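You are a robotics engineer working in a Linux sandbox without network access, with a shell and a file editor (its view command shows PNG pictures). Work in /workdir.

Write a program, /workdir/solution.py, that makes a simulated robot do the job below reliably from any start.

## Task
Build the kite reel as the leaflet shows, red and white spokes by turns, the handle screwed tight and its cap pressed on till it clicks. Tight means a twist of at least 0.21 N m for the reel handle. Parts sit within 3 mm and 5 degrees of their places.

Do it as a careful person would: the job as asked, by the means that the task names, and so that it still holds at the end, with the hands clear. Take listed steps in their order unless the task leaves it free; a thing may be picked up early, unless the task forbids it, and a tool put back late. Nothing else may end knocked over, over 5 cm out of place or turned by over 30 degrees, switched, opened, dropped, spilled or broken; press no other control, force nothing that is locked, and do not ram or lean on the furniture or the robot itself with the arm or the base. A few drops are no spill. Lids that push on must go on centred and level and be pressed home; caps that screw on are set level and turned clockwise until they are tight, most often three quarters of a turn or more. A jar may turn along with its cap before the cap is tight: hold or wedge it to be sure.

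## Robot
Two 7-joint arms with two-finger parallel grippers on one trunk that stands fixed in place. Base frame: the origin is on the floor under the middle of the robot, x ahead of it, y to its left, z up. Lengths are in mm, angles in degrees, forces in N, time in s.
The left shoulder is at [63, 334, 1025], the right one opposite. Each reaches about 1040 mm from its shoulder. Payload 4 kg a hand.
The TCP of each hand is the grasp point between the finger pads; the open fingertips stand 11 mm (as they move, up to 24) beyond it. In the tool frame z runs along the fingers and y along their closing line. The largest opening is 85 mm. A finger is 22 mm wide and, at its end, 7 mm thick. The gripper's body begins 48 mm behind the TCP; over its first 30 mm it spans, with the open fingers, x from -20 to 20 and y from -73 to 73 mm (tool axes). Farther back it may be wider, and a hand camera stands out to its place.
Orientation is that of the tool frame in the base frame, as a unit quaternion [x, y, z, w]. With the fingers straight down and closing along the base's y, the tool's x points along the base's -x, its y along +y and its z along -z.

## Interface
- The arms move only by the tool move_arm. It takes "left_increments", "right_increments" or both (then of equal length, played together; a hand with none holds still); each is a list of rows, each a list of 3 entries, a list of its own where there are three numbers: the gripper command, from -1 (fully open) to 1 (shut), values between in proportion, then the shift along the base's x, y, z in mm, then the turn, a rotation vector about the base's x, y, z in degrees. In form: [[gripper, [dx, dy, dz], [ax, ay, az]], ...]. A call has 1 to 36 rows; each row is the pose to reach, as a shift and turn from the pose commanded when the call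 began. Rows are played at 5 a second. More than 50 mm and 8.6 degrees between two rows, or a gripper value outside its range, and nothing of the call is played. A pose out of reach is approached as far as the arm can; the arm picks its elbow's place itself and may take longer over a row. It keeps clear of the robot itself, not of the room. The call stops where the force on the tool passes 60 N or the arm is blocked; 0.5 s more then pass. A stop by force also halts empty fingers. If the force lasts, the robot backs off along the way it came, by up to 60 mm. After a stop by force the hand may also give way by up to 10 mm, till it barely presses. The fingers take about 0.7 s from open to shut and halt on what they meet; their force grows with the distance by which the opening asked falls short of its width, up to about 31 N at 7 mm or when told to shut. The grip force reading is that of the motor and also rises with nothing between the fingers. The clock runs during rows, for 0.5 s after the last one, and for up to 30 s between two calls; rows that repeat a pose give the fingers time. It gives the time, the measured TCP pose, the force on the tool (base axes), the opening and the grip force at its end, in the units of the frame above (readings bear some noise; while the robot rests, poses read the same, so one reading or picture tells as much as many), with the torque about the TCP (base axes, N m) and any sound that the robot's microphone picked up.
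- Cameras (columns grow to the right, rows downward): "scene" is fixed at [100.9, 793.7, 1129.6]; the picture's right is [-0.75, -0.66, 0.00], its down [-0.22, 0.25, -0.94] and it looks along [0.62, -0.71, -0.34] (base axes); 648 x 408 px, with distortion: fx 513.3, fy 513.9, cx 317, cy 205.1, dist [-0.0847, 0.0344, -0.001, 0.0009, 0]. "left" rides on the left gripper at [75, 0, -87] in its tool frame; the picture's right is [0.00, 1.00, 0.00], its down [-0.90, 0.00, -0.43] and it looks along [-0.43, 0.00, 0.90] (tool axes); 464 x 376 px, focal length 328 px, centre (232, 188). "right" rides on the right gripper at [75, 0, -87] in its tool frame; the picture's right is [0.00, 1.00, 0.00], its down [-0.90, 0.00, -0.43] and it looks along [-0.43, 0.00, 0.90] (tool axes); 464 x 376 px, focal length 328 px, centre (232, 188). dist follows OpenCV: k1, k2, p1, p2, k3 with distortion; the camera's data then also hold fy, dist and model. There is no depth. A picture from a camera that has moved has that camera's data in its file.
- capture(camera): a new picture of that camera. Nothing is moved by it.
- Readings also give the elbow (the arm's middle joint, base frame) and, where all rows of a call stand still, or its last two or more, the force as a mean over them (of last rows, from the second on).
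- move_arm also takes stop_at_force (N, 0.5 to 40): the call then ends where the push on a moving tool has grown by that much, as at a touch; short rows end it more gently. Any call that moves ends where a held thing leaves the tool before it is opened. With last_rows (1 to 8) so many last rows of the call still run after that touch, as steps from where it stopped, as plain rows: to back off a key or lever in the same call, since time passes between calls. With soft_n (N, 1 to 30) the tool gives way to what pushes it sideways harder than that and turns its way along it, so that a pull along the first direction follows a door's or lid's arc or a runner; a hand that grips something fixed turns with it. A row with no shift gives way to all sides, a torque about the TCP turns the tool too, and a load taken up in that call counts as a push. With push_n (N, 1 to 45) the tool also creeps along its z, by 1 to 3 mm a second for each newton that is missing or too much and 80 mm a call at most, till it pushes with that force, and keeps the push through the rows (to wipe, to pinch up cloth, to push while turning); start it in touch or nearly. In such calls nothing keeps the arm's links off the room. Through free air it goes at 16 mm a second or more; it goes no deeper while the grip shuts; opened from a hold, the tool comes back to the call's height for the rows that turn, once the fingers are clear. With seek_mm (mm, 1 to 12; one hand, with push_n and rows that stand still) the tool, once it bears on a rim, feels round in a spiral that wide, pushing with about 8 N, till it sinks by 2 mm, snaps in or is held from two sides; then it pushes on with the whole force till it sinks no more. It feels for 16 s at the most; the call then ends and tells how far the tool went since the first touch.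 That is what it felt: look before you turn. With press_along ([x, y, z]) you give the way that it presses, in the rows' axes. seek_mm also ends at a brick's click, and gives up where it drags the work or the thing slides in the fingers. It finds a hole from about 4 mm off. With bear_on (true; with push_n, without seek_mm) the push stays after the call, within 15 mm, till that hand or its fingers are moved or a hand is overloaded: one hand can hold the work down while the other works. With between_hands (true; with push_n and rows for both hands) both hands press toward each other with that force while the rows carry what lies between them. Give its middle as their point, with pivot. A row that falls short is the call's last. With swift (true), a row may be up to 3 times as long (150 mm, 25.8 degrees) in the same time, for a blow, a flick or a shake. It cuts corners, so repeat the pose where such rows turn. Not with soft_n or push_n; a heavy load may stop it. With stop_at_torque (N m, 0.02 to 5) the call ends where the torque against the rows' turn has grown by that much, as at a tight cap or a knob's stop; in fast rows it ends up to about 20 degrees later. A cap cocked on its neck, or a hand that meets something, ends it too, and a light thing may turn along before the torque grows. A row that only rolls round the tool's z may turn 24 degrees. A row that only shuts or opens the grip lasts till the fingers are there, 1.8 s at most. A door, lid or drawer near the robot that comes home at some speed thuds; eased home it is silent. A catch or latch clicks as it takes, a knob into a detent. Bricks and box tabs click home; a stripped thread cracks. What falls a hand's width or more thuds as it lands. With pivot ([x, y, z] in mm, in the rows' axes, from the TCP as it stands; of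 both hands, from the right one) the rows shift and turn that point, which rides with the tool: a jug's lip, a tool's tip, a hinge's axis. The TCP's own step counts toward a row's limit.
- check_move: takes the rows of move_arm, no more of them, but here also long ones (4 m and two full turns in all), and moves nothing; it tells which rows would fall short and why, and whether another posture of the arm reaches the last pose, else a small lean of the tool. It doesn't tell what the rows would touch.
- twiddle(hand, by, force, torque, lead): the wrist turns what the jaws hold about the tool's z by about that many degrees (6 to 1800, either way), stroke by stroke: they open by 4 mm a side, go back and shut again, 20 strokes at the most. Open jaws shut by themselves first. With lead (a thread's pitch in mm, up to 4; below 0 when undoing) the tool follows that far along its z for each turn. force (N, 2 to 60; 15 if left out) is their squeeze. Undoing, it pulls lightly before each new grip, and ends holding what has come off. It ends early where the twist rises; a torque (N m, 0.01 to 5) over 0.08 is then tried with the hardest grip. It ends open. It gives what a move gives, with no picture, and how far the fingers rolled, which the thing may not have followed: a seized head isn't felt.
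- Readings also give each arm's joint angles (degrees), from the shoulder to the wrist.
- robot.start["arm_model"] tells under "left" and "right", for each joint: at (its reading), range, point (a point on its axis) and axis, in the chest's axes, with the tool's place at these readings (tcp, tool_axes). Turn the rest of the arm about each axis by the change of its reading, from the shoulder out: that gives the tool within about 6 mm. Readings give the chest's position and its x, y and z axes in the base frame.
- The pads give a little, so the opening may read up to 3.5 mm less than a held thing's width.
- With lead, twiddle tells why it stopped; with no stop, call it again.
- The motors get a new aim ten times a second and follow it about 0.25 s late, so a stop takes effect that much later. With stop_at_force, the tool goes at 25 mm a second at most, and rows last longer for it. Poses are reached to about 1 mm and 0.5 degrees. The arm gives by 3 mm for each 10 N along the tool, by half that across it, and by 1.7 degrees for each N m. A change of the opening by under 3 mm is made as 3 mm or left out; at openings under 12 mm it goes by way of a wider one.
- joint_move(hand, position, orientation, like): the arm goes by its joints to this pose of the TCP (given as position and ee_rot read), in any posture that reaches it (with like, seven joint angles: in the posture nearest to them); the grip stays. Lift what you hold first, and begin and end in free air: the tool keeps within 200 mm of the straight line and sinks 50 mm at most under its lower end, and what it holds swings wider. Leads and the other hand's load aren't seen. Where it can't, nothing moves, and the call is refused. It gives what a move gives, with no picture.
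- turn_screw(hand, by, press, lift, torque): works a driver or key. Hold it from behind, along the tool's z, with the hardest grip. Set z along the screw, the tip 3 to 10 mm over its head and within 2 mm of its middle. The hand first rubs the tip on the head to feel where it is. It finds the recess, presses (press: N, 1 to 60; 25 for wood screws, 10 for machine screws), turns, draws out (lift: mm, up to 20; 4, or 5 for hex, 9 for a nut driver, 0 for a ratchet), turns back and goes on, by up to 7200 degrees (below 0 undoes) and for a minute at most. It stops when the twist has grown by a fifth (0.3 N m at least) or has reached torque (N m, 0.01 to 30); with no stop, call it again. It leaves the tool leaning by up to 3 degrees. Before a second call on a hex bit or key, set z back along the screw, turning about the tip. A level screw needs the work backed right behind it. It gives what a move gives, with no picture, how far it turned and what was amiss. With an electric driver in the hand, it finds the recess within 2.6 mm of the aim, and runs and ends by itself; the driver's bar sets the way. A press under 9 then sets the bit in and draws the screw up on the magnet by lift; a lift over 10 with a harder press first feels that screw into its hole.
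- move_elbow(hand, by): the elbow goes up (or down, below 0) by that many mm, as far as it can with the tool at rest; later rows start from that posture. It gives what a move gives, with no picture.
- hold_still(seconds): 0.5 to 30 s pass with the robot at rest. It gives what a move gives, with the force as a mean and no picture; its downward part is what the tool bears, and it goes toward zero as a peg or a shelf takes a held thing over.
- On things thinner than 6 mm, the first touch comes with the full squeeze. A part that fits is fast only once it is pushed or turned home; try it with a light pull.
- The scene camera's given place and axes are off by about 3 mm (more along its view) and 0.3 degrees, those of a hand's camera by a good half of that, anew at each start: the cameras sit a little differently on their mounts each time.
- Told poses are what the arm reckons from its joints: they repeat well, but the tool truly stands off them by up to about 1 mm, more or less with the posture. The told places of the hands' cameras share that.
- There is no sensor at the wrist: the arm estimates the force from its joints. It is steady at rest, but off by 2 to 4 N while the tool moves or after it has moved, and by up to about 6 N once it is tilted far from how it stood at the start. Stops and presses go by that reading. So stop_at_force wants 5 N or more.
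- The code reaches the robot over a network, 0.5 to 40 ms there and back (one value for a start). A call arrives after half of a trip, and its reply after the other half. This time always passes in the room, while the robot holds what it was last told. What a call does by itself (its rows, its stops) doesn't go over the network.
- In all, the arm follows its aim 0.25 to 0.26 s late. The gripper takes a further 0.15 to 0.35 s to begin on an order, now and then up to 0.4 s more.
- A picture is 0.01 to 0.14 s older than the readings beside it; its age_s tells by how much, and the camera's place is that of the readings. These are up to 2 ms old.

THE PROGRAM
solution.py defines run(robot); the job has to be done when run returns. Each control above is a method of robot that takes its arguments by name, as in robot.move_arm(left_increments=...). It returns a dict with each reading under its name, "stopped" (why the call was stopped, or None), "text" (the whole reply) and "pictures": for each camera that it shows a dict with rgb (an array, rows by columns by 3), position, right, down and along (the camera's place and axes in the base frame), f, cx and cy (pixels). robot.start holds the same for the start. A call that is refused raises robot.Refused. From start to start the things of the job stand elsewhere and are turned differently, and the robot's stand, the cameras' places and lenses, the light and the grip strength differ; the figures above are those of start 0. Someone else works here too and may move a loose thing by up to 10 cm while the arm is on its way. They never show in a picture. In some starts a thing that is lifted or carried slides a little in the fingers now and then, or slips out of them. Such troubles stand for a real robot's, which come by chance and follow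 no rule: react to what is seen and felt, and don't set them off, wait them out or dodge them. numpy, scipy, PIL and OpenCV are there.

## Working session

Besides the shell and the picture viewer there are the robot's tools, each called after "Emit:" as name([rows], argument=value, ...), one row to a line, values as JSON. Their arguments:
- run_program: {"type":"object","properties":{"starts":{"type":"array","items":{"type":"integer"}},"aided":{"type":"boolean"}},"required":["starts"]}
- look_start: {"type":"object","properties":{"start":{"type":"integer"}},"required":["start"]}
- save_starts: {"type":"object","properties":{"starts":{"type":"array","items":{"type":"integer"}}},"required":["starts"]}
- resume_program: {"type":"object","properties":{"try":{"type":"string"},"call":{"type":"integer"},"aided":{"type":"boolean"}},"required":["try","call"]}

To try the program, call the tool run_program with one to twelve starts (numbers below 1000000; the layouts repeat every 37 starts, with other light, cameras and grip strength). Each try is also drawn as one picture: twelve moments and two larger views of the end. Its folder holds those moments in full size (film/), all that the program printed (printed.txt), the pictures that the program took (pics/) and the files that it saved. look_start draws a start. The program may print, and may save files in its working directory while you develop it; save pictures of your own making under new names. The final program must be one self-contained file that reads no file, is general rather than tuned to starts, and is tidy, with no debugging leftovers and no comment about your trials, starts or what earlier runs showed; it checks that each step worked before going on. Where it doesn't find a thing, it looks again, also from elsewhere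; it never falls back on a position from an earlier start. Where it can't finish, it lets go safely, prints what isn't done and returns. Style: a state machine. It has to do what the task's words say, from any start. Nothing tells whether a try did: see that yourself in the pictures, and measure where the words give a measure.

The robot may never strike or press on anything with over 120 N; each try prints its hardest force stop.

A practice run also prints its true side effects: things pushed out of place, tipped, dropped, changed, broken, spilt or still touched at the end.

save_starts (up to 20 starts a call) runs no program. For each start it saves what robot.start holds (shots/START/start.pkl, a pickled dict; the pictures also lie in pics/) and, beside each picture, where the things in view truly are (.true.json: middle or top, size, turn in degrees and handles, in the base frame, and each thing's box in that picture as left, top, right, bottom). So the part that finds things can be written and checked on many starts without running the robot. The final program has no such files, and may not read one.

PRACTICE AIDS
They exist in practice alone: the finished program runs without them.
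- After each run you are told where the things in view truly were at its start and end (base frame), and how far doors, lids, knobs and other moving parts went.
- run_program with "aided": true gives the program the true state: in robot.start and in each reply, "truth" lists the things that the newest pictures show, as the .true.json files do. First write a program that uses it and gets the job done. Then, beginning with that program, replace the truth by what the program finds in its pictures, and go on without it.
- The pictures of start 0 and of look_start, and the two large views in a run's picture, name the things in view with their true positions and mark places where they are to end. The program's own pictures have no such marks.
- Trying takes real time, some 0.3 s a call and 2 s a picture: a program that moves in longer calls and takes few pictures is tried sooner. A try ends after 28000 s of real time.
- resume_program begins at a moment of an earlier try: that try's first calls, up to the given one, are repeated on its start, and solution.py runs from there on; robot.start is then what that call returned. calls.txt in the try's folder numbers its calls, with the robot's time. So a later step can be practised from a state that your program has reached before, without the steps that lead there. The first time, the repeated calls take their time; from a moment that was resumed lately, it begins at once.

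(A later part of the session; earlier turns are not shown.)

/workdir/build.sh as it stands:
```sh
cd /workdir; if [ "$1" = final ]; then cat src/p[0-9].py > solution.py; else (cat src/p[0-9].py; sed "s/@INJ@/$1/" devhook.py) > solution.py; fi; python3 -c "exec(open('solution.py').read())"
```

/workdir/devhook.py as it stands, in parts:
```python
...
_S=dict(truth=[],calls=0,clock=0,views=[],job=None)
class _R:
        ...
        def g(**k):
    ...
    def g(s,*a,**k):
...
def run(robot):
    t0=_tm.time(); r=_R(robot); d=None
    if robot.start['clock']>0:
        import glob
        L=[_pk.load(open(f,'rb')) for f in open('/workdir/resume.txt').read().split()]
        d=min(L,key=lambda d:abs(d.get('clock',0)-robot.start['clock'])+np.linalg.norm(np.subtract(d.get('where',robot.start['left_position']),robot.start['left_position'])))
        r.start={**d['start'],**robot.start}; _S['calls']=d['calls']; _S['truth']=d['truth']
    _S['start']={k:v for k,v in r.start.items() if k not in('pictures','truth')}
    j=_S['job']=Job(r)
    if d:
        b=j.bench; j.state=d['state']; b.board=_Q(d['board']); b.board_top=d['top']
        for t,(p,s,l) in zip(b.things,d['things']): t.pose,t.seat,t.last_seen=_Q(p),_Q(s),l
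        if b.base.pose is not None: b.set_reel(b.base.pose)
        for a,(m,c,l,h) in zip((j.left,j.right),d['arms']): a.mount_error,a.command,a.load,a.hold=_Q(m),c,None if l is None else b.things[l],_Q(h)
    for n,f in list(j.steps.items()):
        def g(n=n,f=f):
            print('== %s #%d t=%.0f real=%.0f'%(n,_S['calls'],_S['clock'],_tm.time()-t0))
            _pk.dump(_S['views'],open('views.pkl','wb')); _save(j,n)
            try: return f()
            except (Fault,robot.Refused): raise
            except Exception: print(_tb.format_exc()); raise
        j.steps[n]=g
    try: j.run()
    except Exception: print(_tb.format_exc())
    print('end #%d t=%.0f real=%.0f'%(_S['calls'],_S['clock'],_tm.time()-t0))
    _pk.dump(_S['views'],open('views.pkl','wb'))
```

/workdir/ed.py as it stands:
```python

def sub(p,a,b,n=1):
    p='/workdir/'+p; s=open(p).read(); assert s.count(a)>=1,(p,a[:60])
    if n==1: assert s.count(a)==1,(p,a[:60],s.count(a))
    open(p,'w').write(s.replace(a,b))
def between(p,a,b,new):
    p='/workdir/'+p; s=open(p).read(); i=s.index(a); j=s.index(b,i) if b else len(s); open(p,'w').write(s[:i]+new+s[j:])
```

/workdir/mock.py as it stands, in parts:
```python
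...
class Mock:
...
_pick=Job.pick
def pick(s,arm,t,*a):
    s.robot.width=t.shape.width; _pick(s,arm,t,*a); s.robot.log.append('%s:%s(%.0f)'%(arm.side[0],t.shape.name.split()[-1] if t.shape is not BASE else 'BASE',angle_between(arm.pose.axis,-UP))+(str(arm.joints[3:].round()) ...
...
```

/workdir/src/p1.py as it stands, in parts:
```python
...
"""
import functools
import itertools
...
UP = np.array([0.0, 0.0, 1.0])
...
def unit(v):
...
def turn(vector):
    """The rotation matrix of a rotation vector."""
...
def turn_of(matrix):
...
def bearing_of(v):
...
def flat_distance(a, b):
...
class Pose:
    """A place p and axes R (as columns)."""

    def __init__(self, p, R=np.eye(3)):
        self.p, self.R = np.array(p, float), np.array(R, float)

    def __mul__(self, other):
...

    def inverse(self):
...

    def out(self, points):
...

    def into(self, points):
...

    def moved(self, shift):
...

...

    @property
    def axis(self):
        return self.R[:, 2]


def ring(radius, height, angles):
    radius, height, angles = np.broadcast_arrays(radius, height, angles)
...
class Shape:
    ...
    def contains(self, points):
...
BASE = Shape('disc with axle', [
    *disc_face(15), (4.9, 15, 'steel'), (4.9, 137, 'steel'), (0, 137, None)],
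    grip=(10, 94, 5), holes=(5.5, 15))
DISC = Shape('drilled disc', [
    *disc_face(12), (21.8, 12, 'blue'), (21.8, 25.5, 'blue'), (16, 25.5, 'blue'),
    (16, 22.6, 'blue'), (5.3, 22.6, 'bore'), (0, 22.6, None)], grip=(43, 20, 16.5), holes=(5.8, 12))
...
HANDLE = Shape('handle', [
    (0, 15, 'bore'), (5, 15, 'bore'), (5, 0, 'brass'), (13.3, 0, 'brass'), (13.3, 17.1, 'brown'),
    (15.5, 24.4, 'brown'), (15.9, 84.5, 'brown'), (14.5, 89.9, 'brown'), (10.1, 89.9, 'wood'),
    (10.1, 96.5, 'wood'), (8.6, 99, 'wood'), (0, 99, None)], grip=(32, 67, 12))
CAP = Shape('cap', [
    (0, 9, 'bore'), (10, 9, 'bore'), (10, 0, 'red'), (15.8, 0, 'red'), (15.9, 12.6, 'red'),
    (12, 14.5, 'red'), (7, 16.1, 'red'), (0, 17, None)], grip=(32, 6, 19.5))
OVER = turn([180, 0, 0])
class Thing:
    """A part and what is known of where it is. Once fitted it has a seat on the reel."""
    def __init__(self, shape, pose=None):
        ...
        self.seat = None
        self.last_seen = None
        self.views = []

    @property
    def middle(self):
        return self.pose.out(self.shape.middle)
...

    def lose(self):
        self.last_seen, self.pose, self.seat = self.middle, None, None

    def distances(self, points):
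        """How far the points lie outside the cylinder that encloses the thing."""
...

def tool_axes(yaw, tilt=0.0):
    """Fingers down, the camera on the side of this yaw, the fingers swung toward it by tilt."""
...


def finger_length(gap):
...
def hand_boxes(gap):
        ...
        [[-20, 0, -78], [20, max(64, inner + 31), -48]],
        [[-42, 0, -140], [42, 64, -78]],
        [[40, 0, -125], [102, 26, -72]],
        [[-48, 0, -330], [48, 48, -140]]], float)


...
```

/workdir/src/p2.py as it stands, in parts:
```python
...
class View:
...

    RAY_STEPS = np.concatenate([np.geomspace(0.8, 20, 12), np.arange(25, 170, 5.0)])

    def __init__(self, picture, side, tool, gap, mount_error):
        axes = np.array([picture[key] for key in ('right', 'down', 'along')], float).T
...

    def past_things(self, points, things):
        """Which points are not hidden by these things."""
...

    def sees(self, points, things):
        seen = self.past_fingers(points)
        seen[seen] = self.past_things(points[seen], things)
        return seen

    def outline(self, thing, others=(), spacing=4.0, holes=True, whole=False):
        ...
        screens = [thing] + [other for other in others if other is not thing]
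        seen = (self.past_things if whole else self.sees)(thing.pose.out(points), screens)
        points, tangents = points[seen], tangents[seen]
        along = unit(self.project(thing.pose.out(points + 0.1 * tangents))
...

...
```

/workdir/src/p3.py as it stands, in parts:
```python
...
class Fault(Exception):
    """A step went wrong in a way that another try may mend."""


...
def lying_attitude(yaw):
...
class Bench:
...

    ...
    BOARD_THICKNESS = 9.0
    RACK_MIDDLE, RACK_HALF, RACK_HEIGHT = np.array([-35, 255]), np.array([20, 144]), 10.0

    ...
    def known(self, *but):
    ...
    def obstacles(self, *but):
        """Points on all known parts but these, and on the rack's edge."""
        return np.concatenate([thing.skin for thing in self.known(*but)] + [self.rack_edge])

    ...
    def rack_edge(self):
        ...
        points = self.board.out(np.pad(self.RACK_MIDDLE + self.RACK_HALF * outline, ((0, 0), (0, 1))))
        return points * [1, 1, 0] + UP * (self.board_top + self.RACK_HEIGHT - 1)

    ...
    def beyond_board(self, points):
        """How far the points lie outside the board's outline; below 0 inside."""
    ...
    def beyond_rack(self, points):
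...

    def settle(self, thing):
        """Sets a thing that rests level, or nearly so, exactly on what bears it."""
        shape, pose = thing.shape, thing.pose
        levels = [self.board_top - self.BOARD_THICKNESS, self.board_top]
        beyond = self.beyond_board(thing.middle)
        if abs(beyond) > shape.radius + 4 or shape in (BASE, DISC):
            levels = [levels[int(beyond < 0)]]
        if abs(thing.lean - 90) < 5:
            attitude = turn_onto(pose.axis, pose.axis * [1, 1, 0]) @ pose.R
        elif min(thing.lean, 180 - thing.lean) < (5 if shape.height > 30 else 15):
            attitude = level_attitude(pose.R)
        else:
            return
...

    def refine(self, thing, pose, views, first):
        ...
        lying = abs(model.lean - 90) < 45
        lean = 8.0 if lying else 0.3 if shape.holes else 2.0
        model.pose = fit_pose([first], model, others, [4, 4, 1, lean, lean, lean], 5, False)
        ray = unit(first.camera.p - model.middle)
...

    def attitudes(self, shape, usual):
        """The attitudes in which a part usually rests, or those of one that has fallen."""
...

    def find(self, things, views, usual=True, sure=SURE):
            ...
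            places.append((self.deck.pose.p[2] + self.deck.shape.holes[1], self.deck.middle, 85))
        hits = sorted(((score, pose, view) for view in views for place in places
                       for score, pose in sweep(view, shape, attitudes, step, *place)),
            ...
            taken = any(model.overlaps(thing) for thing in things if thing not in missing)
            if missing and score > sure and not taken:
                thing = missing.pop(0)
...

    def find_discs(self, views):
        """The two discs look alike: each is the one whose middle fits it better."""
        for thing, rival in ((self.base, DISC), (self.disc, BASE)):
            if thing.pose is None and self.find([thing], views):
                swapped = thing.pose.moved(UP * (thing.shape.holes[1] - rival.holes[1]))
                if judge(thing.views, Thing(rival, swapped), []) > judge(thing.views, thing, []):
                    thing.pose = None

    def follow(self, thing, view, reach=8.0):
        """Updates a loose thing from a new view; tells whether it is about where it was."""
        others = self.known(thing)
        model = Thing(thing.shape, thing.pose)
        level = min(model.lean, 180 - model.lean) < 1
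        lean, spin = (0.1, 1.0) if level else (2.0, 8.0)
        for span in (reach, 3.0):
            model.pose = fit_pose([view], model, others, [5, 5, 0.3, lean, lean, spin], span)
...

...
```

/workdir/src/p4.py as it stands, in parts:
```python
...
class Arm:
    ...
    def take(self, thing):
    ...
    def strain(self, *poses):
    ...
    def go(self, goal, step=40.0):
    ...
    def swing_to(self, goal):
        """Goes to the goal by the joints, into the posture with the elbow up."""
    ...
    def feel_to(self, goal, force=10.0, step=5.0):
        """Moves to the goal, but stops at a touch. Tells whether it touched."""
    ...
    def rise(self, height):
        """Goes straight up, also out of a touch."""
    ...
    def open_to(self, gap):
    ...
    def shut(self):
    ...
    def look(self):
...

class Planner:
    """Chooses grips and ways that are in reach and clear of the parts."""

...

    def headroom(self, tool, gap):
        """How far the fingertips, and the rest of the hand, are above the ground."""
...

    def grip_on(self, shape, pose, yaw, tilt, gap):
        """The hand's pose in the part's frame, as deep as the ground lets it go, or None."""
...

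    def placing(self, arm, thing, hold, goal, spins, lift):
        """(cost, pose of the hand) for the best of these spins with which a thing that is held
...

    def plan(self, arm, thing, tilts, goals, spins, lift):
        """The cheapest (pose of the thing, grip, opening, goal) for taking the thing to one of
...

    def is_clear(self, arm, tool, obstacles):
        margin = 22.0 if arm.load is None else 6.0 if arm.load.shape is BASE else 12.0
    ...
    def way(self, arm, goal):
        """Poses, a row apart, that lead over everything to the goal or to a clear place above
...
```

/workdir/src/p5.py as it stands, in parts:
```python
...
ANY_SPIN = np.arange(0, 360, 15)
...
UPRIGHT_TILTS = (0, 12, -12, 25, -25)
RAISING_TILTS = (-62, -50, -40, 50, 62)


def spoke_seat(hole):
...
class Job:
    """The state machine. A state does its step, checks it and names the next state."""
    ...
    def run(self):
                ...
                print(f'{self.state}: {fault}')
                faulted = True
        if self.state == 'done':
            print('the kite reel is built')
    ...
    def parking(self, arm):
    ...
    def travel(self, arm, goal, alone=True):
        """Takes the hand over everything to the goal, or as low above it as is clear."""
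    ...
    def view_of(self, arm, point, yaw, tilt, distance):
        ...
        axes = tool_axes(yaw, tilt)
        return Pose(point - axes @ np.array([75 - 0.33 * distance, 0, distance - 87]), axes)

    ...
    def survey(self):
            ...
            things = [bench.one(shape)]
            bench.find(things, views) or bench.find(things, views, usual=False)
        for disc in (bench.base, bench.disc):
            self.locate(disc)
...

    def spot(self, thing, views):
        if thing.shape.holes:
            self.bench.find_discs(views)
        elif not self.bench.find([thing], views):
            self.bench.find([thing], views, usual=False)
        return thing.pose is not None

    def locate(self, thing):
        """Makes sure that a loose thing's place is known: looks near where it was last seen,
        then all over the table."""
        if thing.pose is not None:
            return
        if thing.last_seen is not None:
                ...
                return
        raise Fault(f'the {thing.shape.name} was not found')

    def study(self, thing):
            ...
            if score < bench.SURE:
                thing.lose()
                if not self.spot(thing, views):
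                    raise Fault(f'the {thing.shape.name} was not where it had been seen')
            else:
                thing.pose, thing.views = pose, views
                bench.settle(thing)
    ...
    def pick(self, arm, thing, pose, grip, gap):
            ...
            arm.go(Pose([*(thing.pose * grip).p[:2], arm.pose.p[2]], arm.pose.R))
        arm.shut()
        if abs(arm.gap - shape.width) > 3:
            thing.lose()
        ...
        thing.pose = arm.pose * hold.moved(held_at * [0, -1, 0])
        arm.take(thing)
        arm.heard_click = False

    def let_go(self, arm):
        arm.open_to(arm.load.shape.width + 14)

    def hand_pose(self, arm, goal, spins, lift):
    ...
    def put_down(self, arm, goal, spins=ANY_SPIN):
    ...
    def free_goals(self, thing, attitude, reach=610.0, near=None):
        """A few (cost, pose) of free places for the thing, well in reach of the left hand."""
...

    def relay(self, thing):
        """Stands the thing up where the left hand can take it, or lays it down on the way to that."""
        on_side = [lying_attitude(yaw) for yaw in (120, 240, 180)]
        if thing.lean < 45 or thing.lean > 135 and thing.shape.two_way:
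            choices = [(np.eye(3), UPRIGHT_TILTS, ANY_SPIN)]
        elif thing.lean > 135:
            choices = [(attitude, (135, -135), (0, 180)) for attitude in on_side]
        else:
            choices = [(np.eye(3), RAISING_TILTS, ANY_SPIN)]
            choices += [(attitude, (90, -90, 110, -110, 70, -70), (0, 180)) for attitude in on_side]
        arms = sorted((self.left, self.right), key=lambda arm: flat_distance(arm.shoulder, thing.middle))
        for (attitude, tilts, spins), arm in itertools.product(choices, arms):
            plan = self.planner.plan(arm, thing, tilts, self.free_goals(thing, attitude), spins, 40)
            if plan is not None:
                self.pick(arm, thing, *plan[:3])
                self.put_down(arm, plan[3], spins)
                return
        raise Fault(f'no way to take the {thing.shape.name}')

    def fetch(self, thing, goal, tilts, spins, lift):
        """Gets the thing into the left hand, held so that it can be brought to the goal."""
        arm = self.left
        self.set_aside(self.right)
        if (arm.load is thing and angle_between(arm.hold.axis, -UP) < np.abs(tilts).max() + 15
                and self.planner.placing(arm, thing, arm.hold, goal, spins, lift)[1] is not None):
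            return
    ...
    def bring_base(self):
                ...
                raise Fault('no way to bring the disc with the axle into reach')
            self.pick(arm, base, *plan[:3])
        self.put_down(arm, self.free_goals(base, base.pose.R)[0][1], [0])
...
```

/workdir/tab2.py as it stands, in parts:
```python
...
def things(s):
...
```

View /workdir/v/a.png

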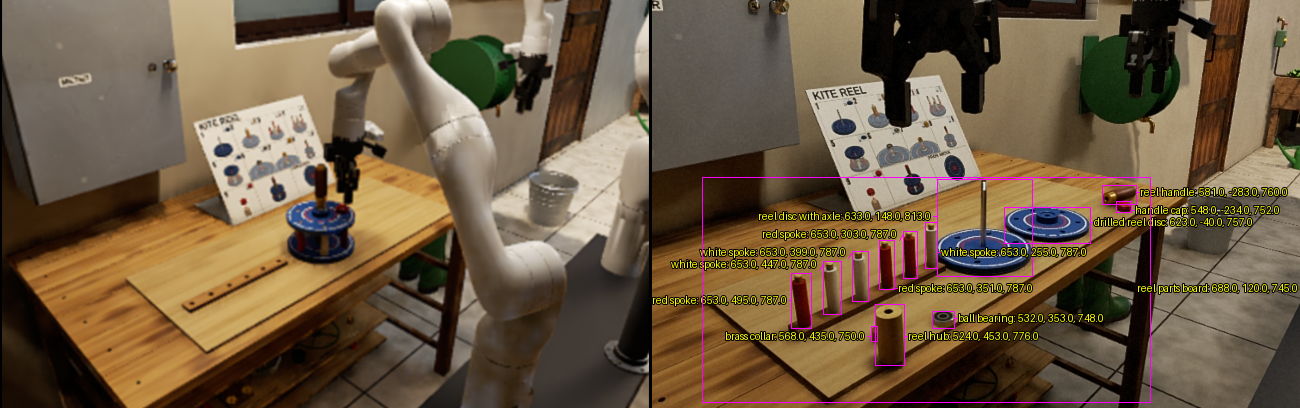

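```bash
cd /workdir && cp -r src src_033 && cat > e1.py <<'E'
from ed import *
P1,P2,P3,P4,P5=['src/p%d.py'%i for i in range(1,6)]
sub(P1,'import functools','import collections\nimport functools')
sub(P1,'''[[-42, 0, -140], [42, 64, -78]],''','''[[-52, 0, -140], [42, 64, -78]],''')
sub(P1,'''[[-48, 0, -330], [48, 48, -140]]''','''[[-52, 0, -330], [48, 48, -140]]''')
sub(P1,'''        self.views = []

''','''        self.views = []
        self.bad_grips = []

''')
sub(P1,'''    def lose(self):''','''    @property
    def hull(self):
        """The skin with its upper faces a little sunk, as a fingertip may come close to those."""
        return self.skin - UP * 2.2 * (self.shape.skin_normals @ self.pose.R[2] > 0.95)[:, None]

    def lose(self):''')
sub(P1,'''def tool_axes(yaw''','''def unhidden(eye, points, things):
    """Which points are not hidden from the eye by these things."""
    steps = np.concatenate([np.geomspace(0.8, 20, 12), np.arange(25, 170, 5.0)])
    seen = np.ones(len(points), bool)
    towards = unit(eye - points)
    for thing in things:
        offset = thing.middle - points
        aside = (offset ** 2).sum(1) - (offset * towards).sum(1) ** 2
        near = seen & (aside < thing.shape.size ** 2)
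        if near.any():
            rays = points[near, None] + towards[near, None] * steps[:, None]
            seen[near] = ~thing.shape.contains(thing.pose.into(rays)).any(1)
    return seen


CAMERA = np.array([75.0, 0.0, -87.0])


def tool_axes(yaw''')
between(P2,'    def past_things(','    def sees(','')
sub(P2,'''    RAY_STEPS = np.concatenate([np.geomspace(0.8, 20, 12), np.arange(25, 170, 5.0)])

''','')
sub(P2,'''seen[seen] = self.past_things(points[seen], things)''','''seen[seen] = unhidden(self.camera.p, points[seen], things)''')
sub(P2,'''        seen = (self.past_things if whole else self.sees)(thing.pose.out(points), screens)
''','''        placed = thing.pose.out(points)
        seen = unhidden(self.camera.p, placed, screens) if whole else self.sees(placed, screens)
''')

sub(P3,'np.array([20, 144]), 10.0','np.array([16, 137]), 10.0')
sub(P3,'[thing.skin for thing in self.known(*but)] + [self.rack_edge]','[thing.hull for thing in self.known(*but)] + [self.rack_edge]')
sub(P3,'self.RACK_HEIGHT - 1)','self.RACK_HEIGHT - 2.2)')
sub(P3,'''        shape, pose = thing.shape, thing.pose
        levels = [self.board_top - self.BOARD_THICKNESS, self.board_top]
        beyond = self.beyond_board(thing.middle)
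        if abs(beyond) > shape.radius + 4 or shape in (BASE, DISC):
            levels = [levels[int(beyond < 0)]]
''','''        shape, pose = thing.shape, thing.pose
        levels = [self.board_top - self.BOARD_THICKNESS, self.board_top]
        beyond = self.beyond_board(thing.middle)
        if abs(beyond) > shape.radius + 4 or shape.holes:
            levels = [levels[int(beyond < 0)]]
        if not shape.holes:
            levels += [level for level, middle, radius in self.shelves(thing)
                       if flat_distance(thing.middle, middle) < radius
                       and (radius == DISC.radius or self.beyond_rack(thing.middle) < 0)]
''')
sub(P3,'''        elif min(thing.lean, 180 - thing.lean) < (5 if shape.height > 30 else 15):
''','''        elif min(thing.lean, 180 - thing.lean) < (5 if shape.size > 30 else 15):
''')
sub(P3,'''    def settle(self, thing):''','''    def shelves(self, thing):
        """(height, middle, radius) of the discs' faces and the rack, where a thing may land."""
        if self.board is None:
            return []
        discs = [disc for disc in self.known(thing) if disc.shape.holes and disc.lean < 3]
        return [(self.board_top + self.RACK_HEIGHT, self.board.out([*self.RACK_MIDDLE, 0]), 140.0),
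                *((disc.pose.p[2] + disc.shape.holes[1], disc.middle, DISC.radius) for disc in discs)]

    def settle(self, thing):''')
sub(P3,'''        lean = 8.0 if lying else 0.3 if shape.holes else 2.0
''','''        lean = 8.0 if 4 < model.lean < 176 else 0.3 if shape.holes else 2.0
''')
between(P3,'    def attitudes(','        hits = sorted','''    def attitudes(self, shape, kind):
        """The attitudes of a part that rests as usual, has fallen over, or leans on something."""
        if kind == 'leaning':
            leans = (10, 25, 45) if shape.holes else (20, 45, 70)
            return [turn([0, 0, yaw]) @ turn([0, lean, 0]) for lean in leans
                    for yaw in range(0, 360, 15 if shape.size * lean > 1000 else 30)]
        if (kind == 'usual') != (shape is HANDLE):
            return [np.eye(3)]
        if shape.holes:
            return []
        period = 180 if shape.two_way else 360
        step = 7.5 if shape.height > 30 else 15
        lying = [lying_attitude(yaw) for yaw in np.arange(0, period, step)]
        return lying + [OVER] * (shape is CAP)

    def find(self, things, views, kind='usual'):
        """Looks for these things, all of one shape, in the views and notes those it finds."""
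        shape = things[0].shape
        attitudes = self.attitudes(shape, kind)
        step = 4.0 if len(attitudes) > 1 else 2.0
        places = [(self.board_top - 3, None, np.inf)]
        if shape is not BASE:
            places += [shelf for shelf in self.shelves(things[0]) if shelf[2] == DISC.radius]
''')
sub(P3,'if missing and score > sure and not taken:','if missing and score > self.SURE and not taken:')
sub(P3,'''    def find_discs(self, views):
        """The two discs look alike: each is the one whose middle fits it better."""
        for thing, rival in ((self.base, DISC), (self.disc, BASE)):
            if thing.pose is None and self.find([thing], views):
                swapped = thing.pose.moved(UP * (thing.shape.holes[1] - rival.holes[1]))
''','''    def find_discs(self, views, kind='usual'):
        """The two discs look alike: each is the one whose middle fits it better."""
        for thing, rival in ((self.base, DISC), (self.disc, BASE)):
            if thing.pose is None and self.find([thing], views, kind):
                swapped = thing.pose * Pose(UP * (thing.shape.holes[1] - rival.holes[1]))
''')
sub(P3,'''        others = self.known(thing)
        model = Thing(thing.shape, thing.pose)
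        level =''','''        others = self.known(thing)
        if view.sees(thing.skin, others).mean() < 0.2:
            return True
        model = Thing(thing.shape, thing.pose)
        level =''')

sub(P4,'''class Planner:''','''Grasp = collections.namedtuple('Grasp', 'cost pose grip gap away')


class Planner:''')
between(P4,'    def grip_on(','    def placing(','''    def grip_on(self, shape, pose, axes, spot, gap):
        """The hand's pose in the part's frame, as deep over the spot as the ground lets it go,
        and how far beyond the TCP that leaves the spot."""
        grip = Pose(spot - shape.grip_depth * axes[:, 2], axes)
        tips, body = np.min([self.headroom(pose * grip, width) for width in (shape.width, gap)], 0)
        back = max(0.9 - tips, 4 - body, 0) / -(pose * grip).axis[2]
        if shape.holes:
            lowest = grip.out([[x, 0, finger_length(shape.width)] for x in (-11, 11)])[:, 2].min()
            back = max(back, (shape.holes[1] + 1 - lowest) / -axes[2, 2])
        return grip * Pose(-UP * back), shape.grip_depth + back

    def stances(self, thing, awkward):
        """(the thing's pose, yaw) for the sides from which the fingers may close on it."""
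        shape = thing.shape
        for pose in [thing.pose] + [thing.pose * Pose(UP * shape.height, OVER)] * shape.two_way:
            if abs(thing.lean - 90) < 45:
                rolls = (0, 12, -12, 22, -22, 32, -32) if awkward else (0,)
                yaws = bearing_of(pose.R.T @ -UP) + np.add.outer((0, 180), rolls).ravel()
            else:
                yaws = bearing_of(pose.R.T @ self.bench.board.R[:, 0]) + np.arange(0, 360, 15)
            for yaw in yaws:
                yield (pose, yaw) if shape.holes else (pose * Pose([0, 0, 0], turn(UP * yaw)), 0)

    def grasps(self, arm, thing, tilt, awkward):
        """The ways to take the thing with this tilt; awkward ones only serve to get it free."""
        shape, obstacles = thing.shape, self.bench.obstacles(thing)
        height, deepest = shape.grip_height, finger_length(shape.width) - 0.8
        spots = [(height, shift) for shift in ((0, 4, -4, 8, -8) if awkward else (0, 4, -4))]
        if awkward and shape.size > 30 and abs(thing.lean - 90) < 45:
            spots = [(along, 0) for along in np.arange(height, shape.height / 2 - 8, -8)]
        spares = (13, 7) if awkward else (24, 13)
        for (pose, yaw), spare in itertools.product(self.stances(thing, awkward), spares):
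            axes, gap = tool_axes(yaw, tilt), shape.width + spare
            tool = pose * Pose(UP * height - shape.grip_depth * axes[:, 2], axes)
            if tool.axis[2] > -0.6 or arm.strain(tool) == np.inf:
                continue
            shunned = sum(np.linalg.norm(turn_of(tool.R @ R.T)) < 25 for R in thing.bad_grips)
            for (along, shift), back in itertools.product(spots, (0, 3, 6)):
                grip, depth = self.grip_on(shape, pose, axes, UP * along + shift * axes[:, 0], gap)
                tool = pose * grip * Pose(-UP * back)
                if depth + back > deepest or self.headroom(tool, gap)[0] < 0.8:
                    continue
                room = self.room(tool, gap, obstacles)
                cost = (arm.strain(tool) - min(room, 14) - spare / 4 + 1.5 * (depth + back)
                        + 0.6 * abs(shift) + 12 * shunned)
                if room > (2 if awkward else 3) and cost < np.inf:
                    yield Grasp(cost, pose, pose.inverse() * tool, gap, UP)
                if room > 8 and depth + back < deepest - 1:
                    break

    def with_approach(self, arm, thing, grasp):
        """The grasp with the better way in and out: from above or along the fingers. Its cost
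        grows where the load would scrape on something, or be hidden from the camera."""
        tool, obstacles = grasp.pose * grasp.grip, self.bench.obstacles(thing)
        outside = obstacles[np.linalg.norm(thing.pose.into(obstacles)[:, :2], axis=1) > 6.5]
        shown = unhidden(tool.out(CAMERA), thing.skin, self.bench.known(thing)).mean()
        options = []
        for away, extra in ((UP, 0.0), (-tool.axis, 5.0)):
            steps = [away * distance for distance in (12, 28, 45, 60, 75, 90)]
            hand = min(self.room(tool.moved(step), grasp.gap, obstacles) for step in steps)
            load = min(thing.distances(outside - step).min() for step in steps[1:])
            extra += arm.strain(tool.moved(away * 70)) / 2 + 4 * max(3 - load, 0) + 12 * (1 - shown)
            options.append(grasp._replace(cost=grasp.cost + extra if hand > 2 else np.inf, away=away))
        return min(options, key=lambda option: option.cost)

    def best_grasps(self, arm, thing, tilt, awkward):
        best = []
        for grasp in sorted(self.grasps(arm, thing, tilt, awkward), key=lambda grasp: grasp.cost):
            if len(best) == 2 and grasp.cost > best[1].cost - 3:
                break
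            grasp = self.with_approach(arm, thing, grasp)
            if grasp.cost < np.inf:
                best = sorted([*best, grasp], key=lambda grasp: grasp.cost)[:2]
        return best

''')
between(P4,'    def plan(','    def is_clear(','''    def plan(self, arm, thing, tilts, goals, spins, lift, awkward=False):
        """The cheapest (grasp, goal) for taking the thing to one of the goals, which come with
        costs of their own; None if there is no way."""
        best = (np.inf, None)
        for tilt in tilts:
            grasps = self.best_grasps(arm, thing, tilt, awkward)
            for grasp, (extra, goal) in itertools.product(grasps, goals):
                cost = grasp.cost + extra + 0.3 * abs(tilt - tilts[0])
                if cost - 14 < best[0]:
                    cost += self.placing(arm, thing, grasp.grip.inverse(), goal, spins, lift)[0]
                    if cost < best[0]:
                        best = (cost, (grasp, goal))
        return best[1]

''')

sub(P5,'np.array([75 - 0.33 * distance, 0, distance - 87])','(CAMERA + [-0.33 * distance, 0, distance])')
sub(P5,'''            bench.find(things, views) or bench.find(things, views, usual=False)
''','''            bench.find(things, views) or bench.find(things, views, 'fallen')
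''')
between(P5,'    def spot(','    def locate(','''    def spot(self, thing, views):
        """Looks for a lost thing in the views; tells whether it was found."""
        for kind in ('usual', 'fallen', 'leaning'):
            if thing.shape.holes:
                self.bench.find_discs(views, kind)
            else:
                self.bench.find([thing], views, kind)
            if thing.pose is not None:
                return True
        return False

''')
between(P5,'    def pick(','        arm.shut()\n        if abs(arm.gap - shape.width)','''    def pick(self, arm, thing, grasp):
        """Takes the thing, which is looked at again from near by and between the fingers."""
        bench, shape, grip, away = self.bench, thing.shape, grasp.grip, grasp.away
        thing.pose, tool = grasp.pose, grasp.pose * grip
        if arm.gap < grasp.gap - 2 or arm.gap > grasp.gap + 3:
            arm.open_to(grasp.gap)
        starts = [tool.moved(away * distance) for distance in range(30, 130, 10)]
        obstacles = bench.obstacles()
        self.travel(arm, next((start for start in starts if arm.strain(start) < np.inf
                               and self.planner.is_clear(arm, start, obstacles)), starts[0]))
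        view = arm.look()
        if not bench.follow(thing, view):
            thing.lose()
            self.spot(thing, [view])
            raise Fault(f'the {shape.name} was not where it had been seen')
        if flat_distance(thing.pose.p, grasp.pose.p) > 9:
            raise Fault(f'the {shape.name} has moved')
        tool = thing.pose * grip
        way_in = away * (arm.pose.p[2] - tool.p[2]) / away[2]
        arm.go(tool.moved(way_in))
        thing.bad_grips.append(tool.R)
        if arm.feel_to(tool, force=9.0):
            if arm.pose.p[2] > tool.p[2] + 2.5:
                arm.go(tool.moved(way_in), 15.0)
                raise Fault(f'the fingers met something above the {shape.name}')
            arm.rise(1.5)
        found = bench.follow(thing, arm.look(), reach=6.0)
        miss = arm.pose.into((thing.pose * grip).p)
        if not found or abs(miss[0]) > 3.5 or abs(miss[1]) > 5:
            thing.lose()
            arm.go(tool.moved(way_in), 15.0)
            raise Fault(f'the {shape.name} is not between the fingers')
        if np.abs(miss[:2]).max() > 1.2:
            arm.go(Pose([*(thing.pose * grip).p[:2], arm.pose.p[2]], arm.pose.R))
''')
sub(P5,'''            thing.lose()
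            raise Fault(f'the fingers did not close on the {shape.name}')
''','''            thing.lose()
            arm.open_to(grasp.gap)
            arm.go(tool.moved(way_in), 15.0)
            raise Fault(f'the fingers did not close on the {shape.name}')
''')
sub(P5,'''        arm.take(thing)
        arm.heard_click = False
''','''        arm.take(thing)
        arm.heard_click = False
        if away[:2].any():
            arm.go(arm.pose.moved(0.7 * way_in), 12.0)
        thing.bad_grips.clear()
''')
between(P5,'    def relay(','    def fetch(','''    def relay(self, thing):
        """Stands the thing up where the left hand can take it, or lays it down on the way to that."""
        upright = self.free_goals(thing, np.eye(3))
        on_side = [goal for yaw in (120, 240, 180)
                   for goal in self.free_goals(thing, lying_attitude(yaw))]
        if thing.lean < 45 or thing.lean > 135 and thing.shape.two_way:
            choices = [(UPRIGHT_TILTS, upright, ANY_SPIN, False),
                       (UPRIGHT_TILTS + (38, -38, 50, -50), upright, ANY_SPIN, True)]
        elif thing.lean > 135:
            choices = [((135, -135), on_side, (0, 180), awkward) for awkward in (False, True)]
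        else:
            choices = [(RAISING_TILTS, upright, ANY_SPIN, False),
                       (SIDE_TILTS, on_side, (0, 180), False),
                       (SIDE_TILTS + (130, -130, 50, -50), on_side, (0, 180), True)]
        arms = sorted((self.left, self.right), key=lambda arm: flat_distance(arm.shoulder, thing.middle))
        for (tilts, goals, spins, awkward), arm in itertools.product(choices, arms):
            plan = self.planner.plan(arm, thing, tilts, goals, spins, 40, awkward)
            if plan is not None:
                self.pick(arm, thing, plan[0])
                self.put_down(arm, plan[1], spins)
                return
        thing.lose()
        raise Fault(f'no way to take the {thing.shape.name}')

''')
sub(P5,'self.pick(arm, thing, *plan[:3])','self.pick(arm, thing, plan[0])')
sub(P5,'self.pick(arm, base, *plan[:3])','self.pick(arm, base, plan[0])')
sub(P5,'''RAISING_TILTS = (-62, -50, -40, 50, 62)
''','''RAISING_TILTS = (-62, -50, -40, 50, 62)
SIDE_TILTS = (90, -90, 110, -110, 70, -70)
''')
sub(P5,'''        raise Fault(f'the {thing.shape.name} was not found')
''','''        raise Fault(f'the {thing.shape.name} was not found', gravity=4)
''')
sub(P5,'''        raise Fault(f'no way to take the {thing.shape.name}')
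''','''        raise Fault(f'no way to take the {thing.shape.name}', gravity=2)
''')
sub(P5,'''                faulted = True
''','''                tries[self.state] += getattr(fault, 'gravity', 1) - 1
                faulted = True
''')
sub(P3,'''    """A step went wrong in a way that another try may mend."""
''','''    """A step went wrong in a way that another try may mend. A grave fault uses up several tries."""

    def __init__(self, what, gravity=1):
        super().__init__(what)
        self.gravity = gravity
''')
D='devhook.py'
sub(D,"_SH={","""_print=print; _LOG=[]; _OUT=[]
def print(*a):
    t=' '.join(map(str,a))
    if not _LOG: _LOG.append(open('log.txt','w'))
    _LOG[0].write(t+'\\n'); _LOG[0].flush()
    if t.startswith('   INJ'): _OUT.append('INJ '+t.split(' of ')[1].split(' at ')[0])
    elif not t.startswith((' ','==')): _OUT.append(t.split(': ')[-1].replace('the ','')[:46])
_SH={""")
sub(D,'''    print('end #%d t=%.0f real=%.0f'%(_S['calls'],_S['clock'],_tm.time()-t0))
''','''    print('end #%d t=%.0f real=%.0f'%(_S['calls'],_S['clock'],_tm.time()-t0))
    _print('; '.join('%s%s'%(k,' x%d'%n if n>1 else '') for k,n in ((k,len(list(g))) for k,g in itertools.groupby(_OUT)))[-600:])
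''')
E
python3 e1.py; sh build.sh; cat > t1.py <<'E'
# plans for the stuck cases
exec(open('mock.py').read().split("if __name__")[0])
def stuck(run,st,start):
    d=pickle.load(open('runs/%s/state_%d.pkl'%(run,st),'rb'))
    m=Mock(0); m.start={**m.start,**d['start']}; m.st=dict(m.start); j=m.job=Job(m); b=j.bench; m.log=[]
    Q=lambda p:None if p is None else Pose(*p)
    b.board=Q(d['board']); b.board_top=d['top']
    for t,(p,s,l) in zip(b.things,d['things']): t.pose,t.seat,t.last_seen=Q(p),Q(s),l
    for a in (j.left,j.right): a.swing_to(j.parking(a))
    j.state=d['state']; return m,j,b
_p2=Job.pick
def p2(s,arm,t,g):
    tool=g.pose*g.grip
    print('     pick',arm.side,t.shape.name,'lean %.0f'%t.lean,t.middle,'cost %.0f gap %.0f'%(g.cost,g.gap),'axis',tool.axis,'x',tool.R[:,0],'y',tool.R[:,1],'away',g.away,'grip',g.grip.p); _p2(s,arm,t,g)
Job.pick=p2
if __name__=='__main__':
  for run,st in (('033_start75',569),('033_start78',119),('033_start81',147),('033_start82',244),('033_start86',65)):
    m,j,b=stuck(run,st,0); t0=time.time(); print(run,j.state)
    try: j.steps[j.state]()
    except Fault as e: print('  FAULT',e)
    print('   cpu %.0f'%(time.time()-t0),m.bad[:1])
E
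python3 t1.py
```

```text
033_start75 cap set on
     pick left cap lean 0 [615.31  75.1  844.5 ] cost 20 gap 56 axis [ 0.06  0.2  -0.98] x [-0.26 -0.94 -0.21] y [-0.96  0.26  0.  ] away [0. 0. 1.] grip [ 4.05 -0.   25.07]
   cpu 9 []
033_start78 red spoke 1
     pick left red spoke lean 90 [831.35 172.92 752.9 ] cost 20 gap 25 axis [ 0.37  0.01 -0.93] x [ 0.03 -1.   -0.  ] y [-0.93 -0.03 -0.37] away [0. 0. 1.] grip [-22.64   0.    64.  ]
     pick left red spoke lean 90 [558.47 208.49 752.9 ] cost 18 gap 42 axis [ 0.23  0.41 -0.88] x [0.44 0.76 0.47] y [ 0.87 -0.5   0.  ] away [0. 0. 1.] grip [18.12  0.   73.63]
     pick left red spoke lean 0 [558.47 208.49 786.25] cost 0 gap 42 axis [ 0.2  -0.05 -0.98] x [ 0.95 -0.24  0.21] y [-0.25 -0.97  0.  ] away [0. 0. 1.] grip [-2.7   0.   76.72]
   cpu 6 []
033_start81 red spoke 1
     pick left red spoke lean 90 [620.78 288.55 752.9 ] cost 30 gap 31 axis [ 0.21  0.02 -0.98] x [ 0.08 -1.   -0.  ] y [-0.97 -0.08 -0.21] away [0. 0. 1.] grip [-22.38  -0.    48.  ]
     pick left red spoke lean 90 [550.23 502.5  752.9 ] cost 18 gap 42 axis [ 0.23 -0.41 -0.88] x [ 0.44 -0.76  0.47] y [-0.87 -0.5   0.  ] away [0. 0. 1.] grip [18.12  0.   73.63]
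     pick left red spoke lean 0 [550.23 502.5  786.25] cost -0 gap 42 axis [-0. -0. -1.] x [ 0.97  0.26 -0.  ] y [ 0.26 -0.97  0.  ] away [0. 0. 1.] grip [ 0.  0. 77.]
   cpu 8 []
033_start82 ball bearing
     pick left ball bearing lean 0 [633.28 221.14 748.5 ] cost 39 gap 42 axis [ 0.16 -0.59 -0.79] x [-0.2   0.76 -0.62] y [0.97 0.26 0.  ] away [-0.16  0.59  0.79] grip [ 6.17  0.   25.89]
     pick left ball bearing lean 0 [561.15 249.84 748.5 ] cost 11 gap 53 axis [-0. -0. -1.] x [1. 0. 0.] y [ 0. -1.  0.] away [0. 0. 1.] grip [ 0.  0. 25.]
   cpu 24 []
033_start86 hub
  FAULT no way to take the hub
   cpu 6 []
```

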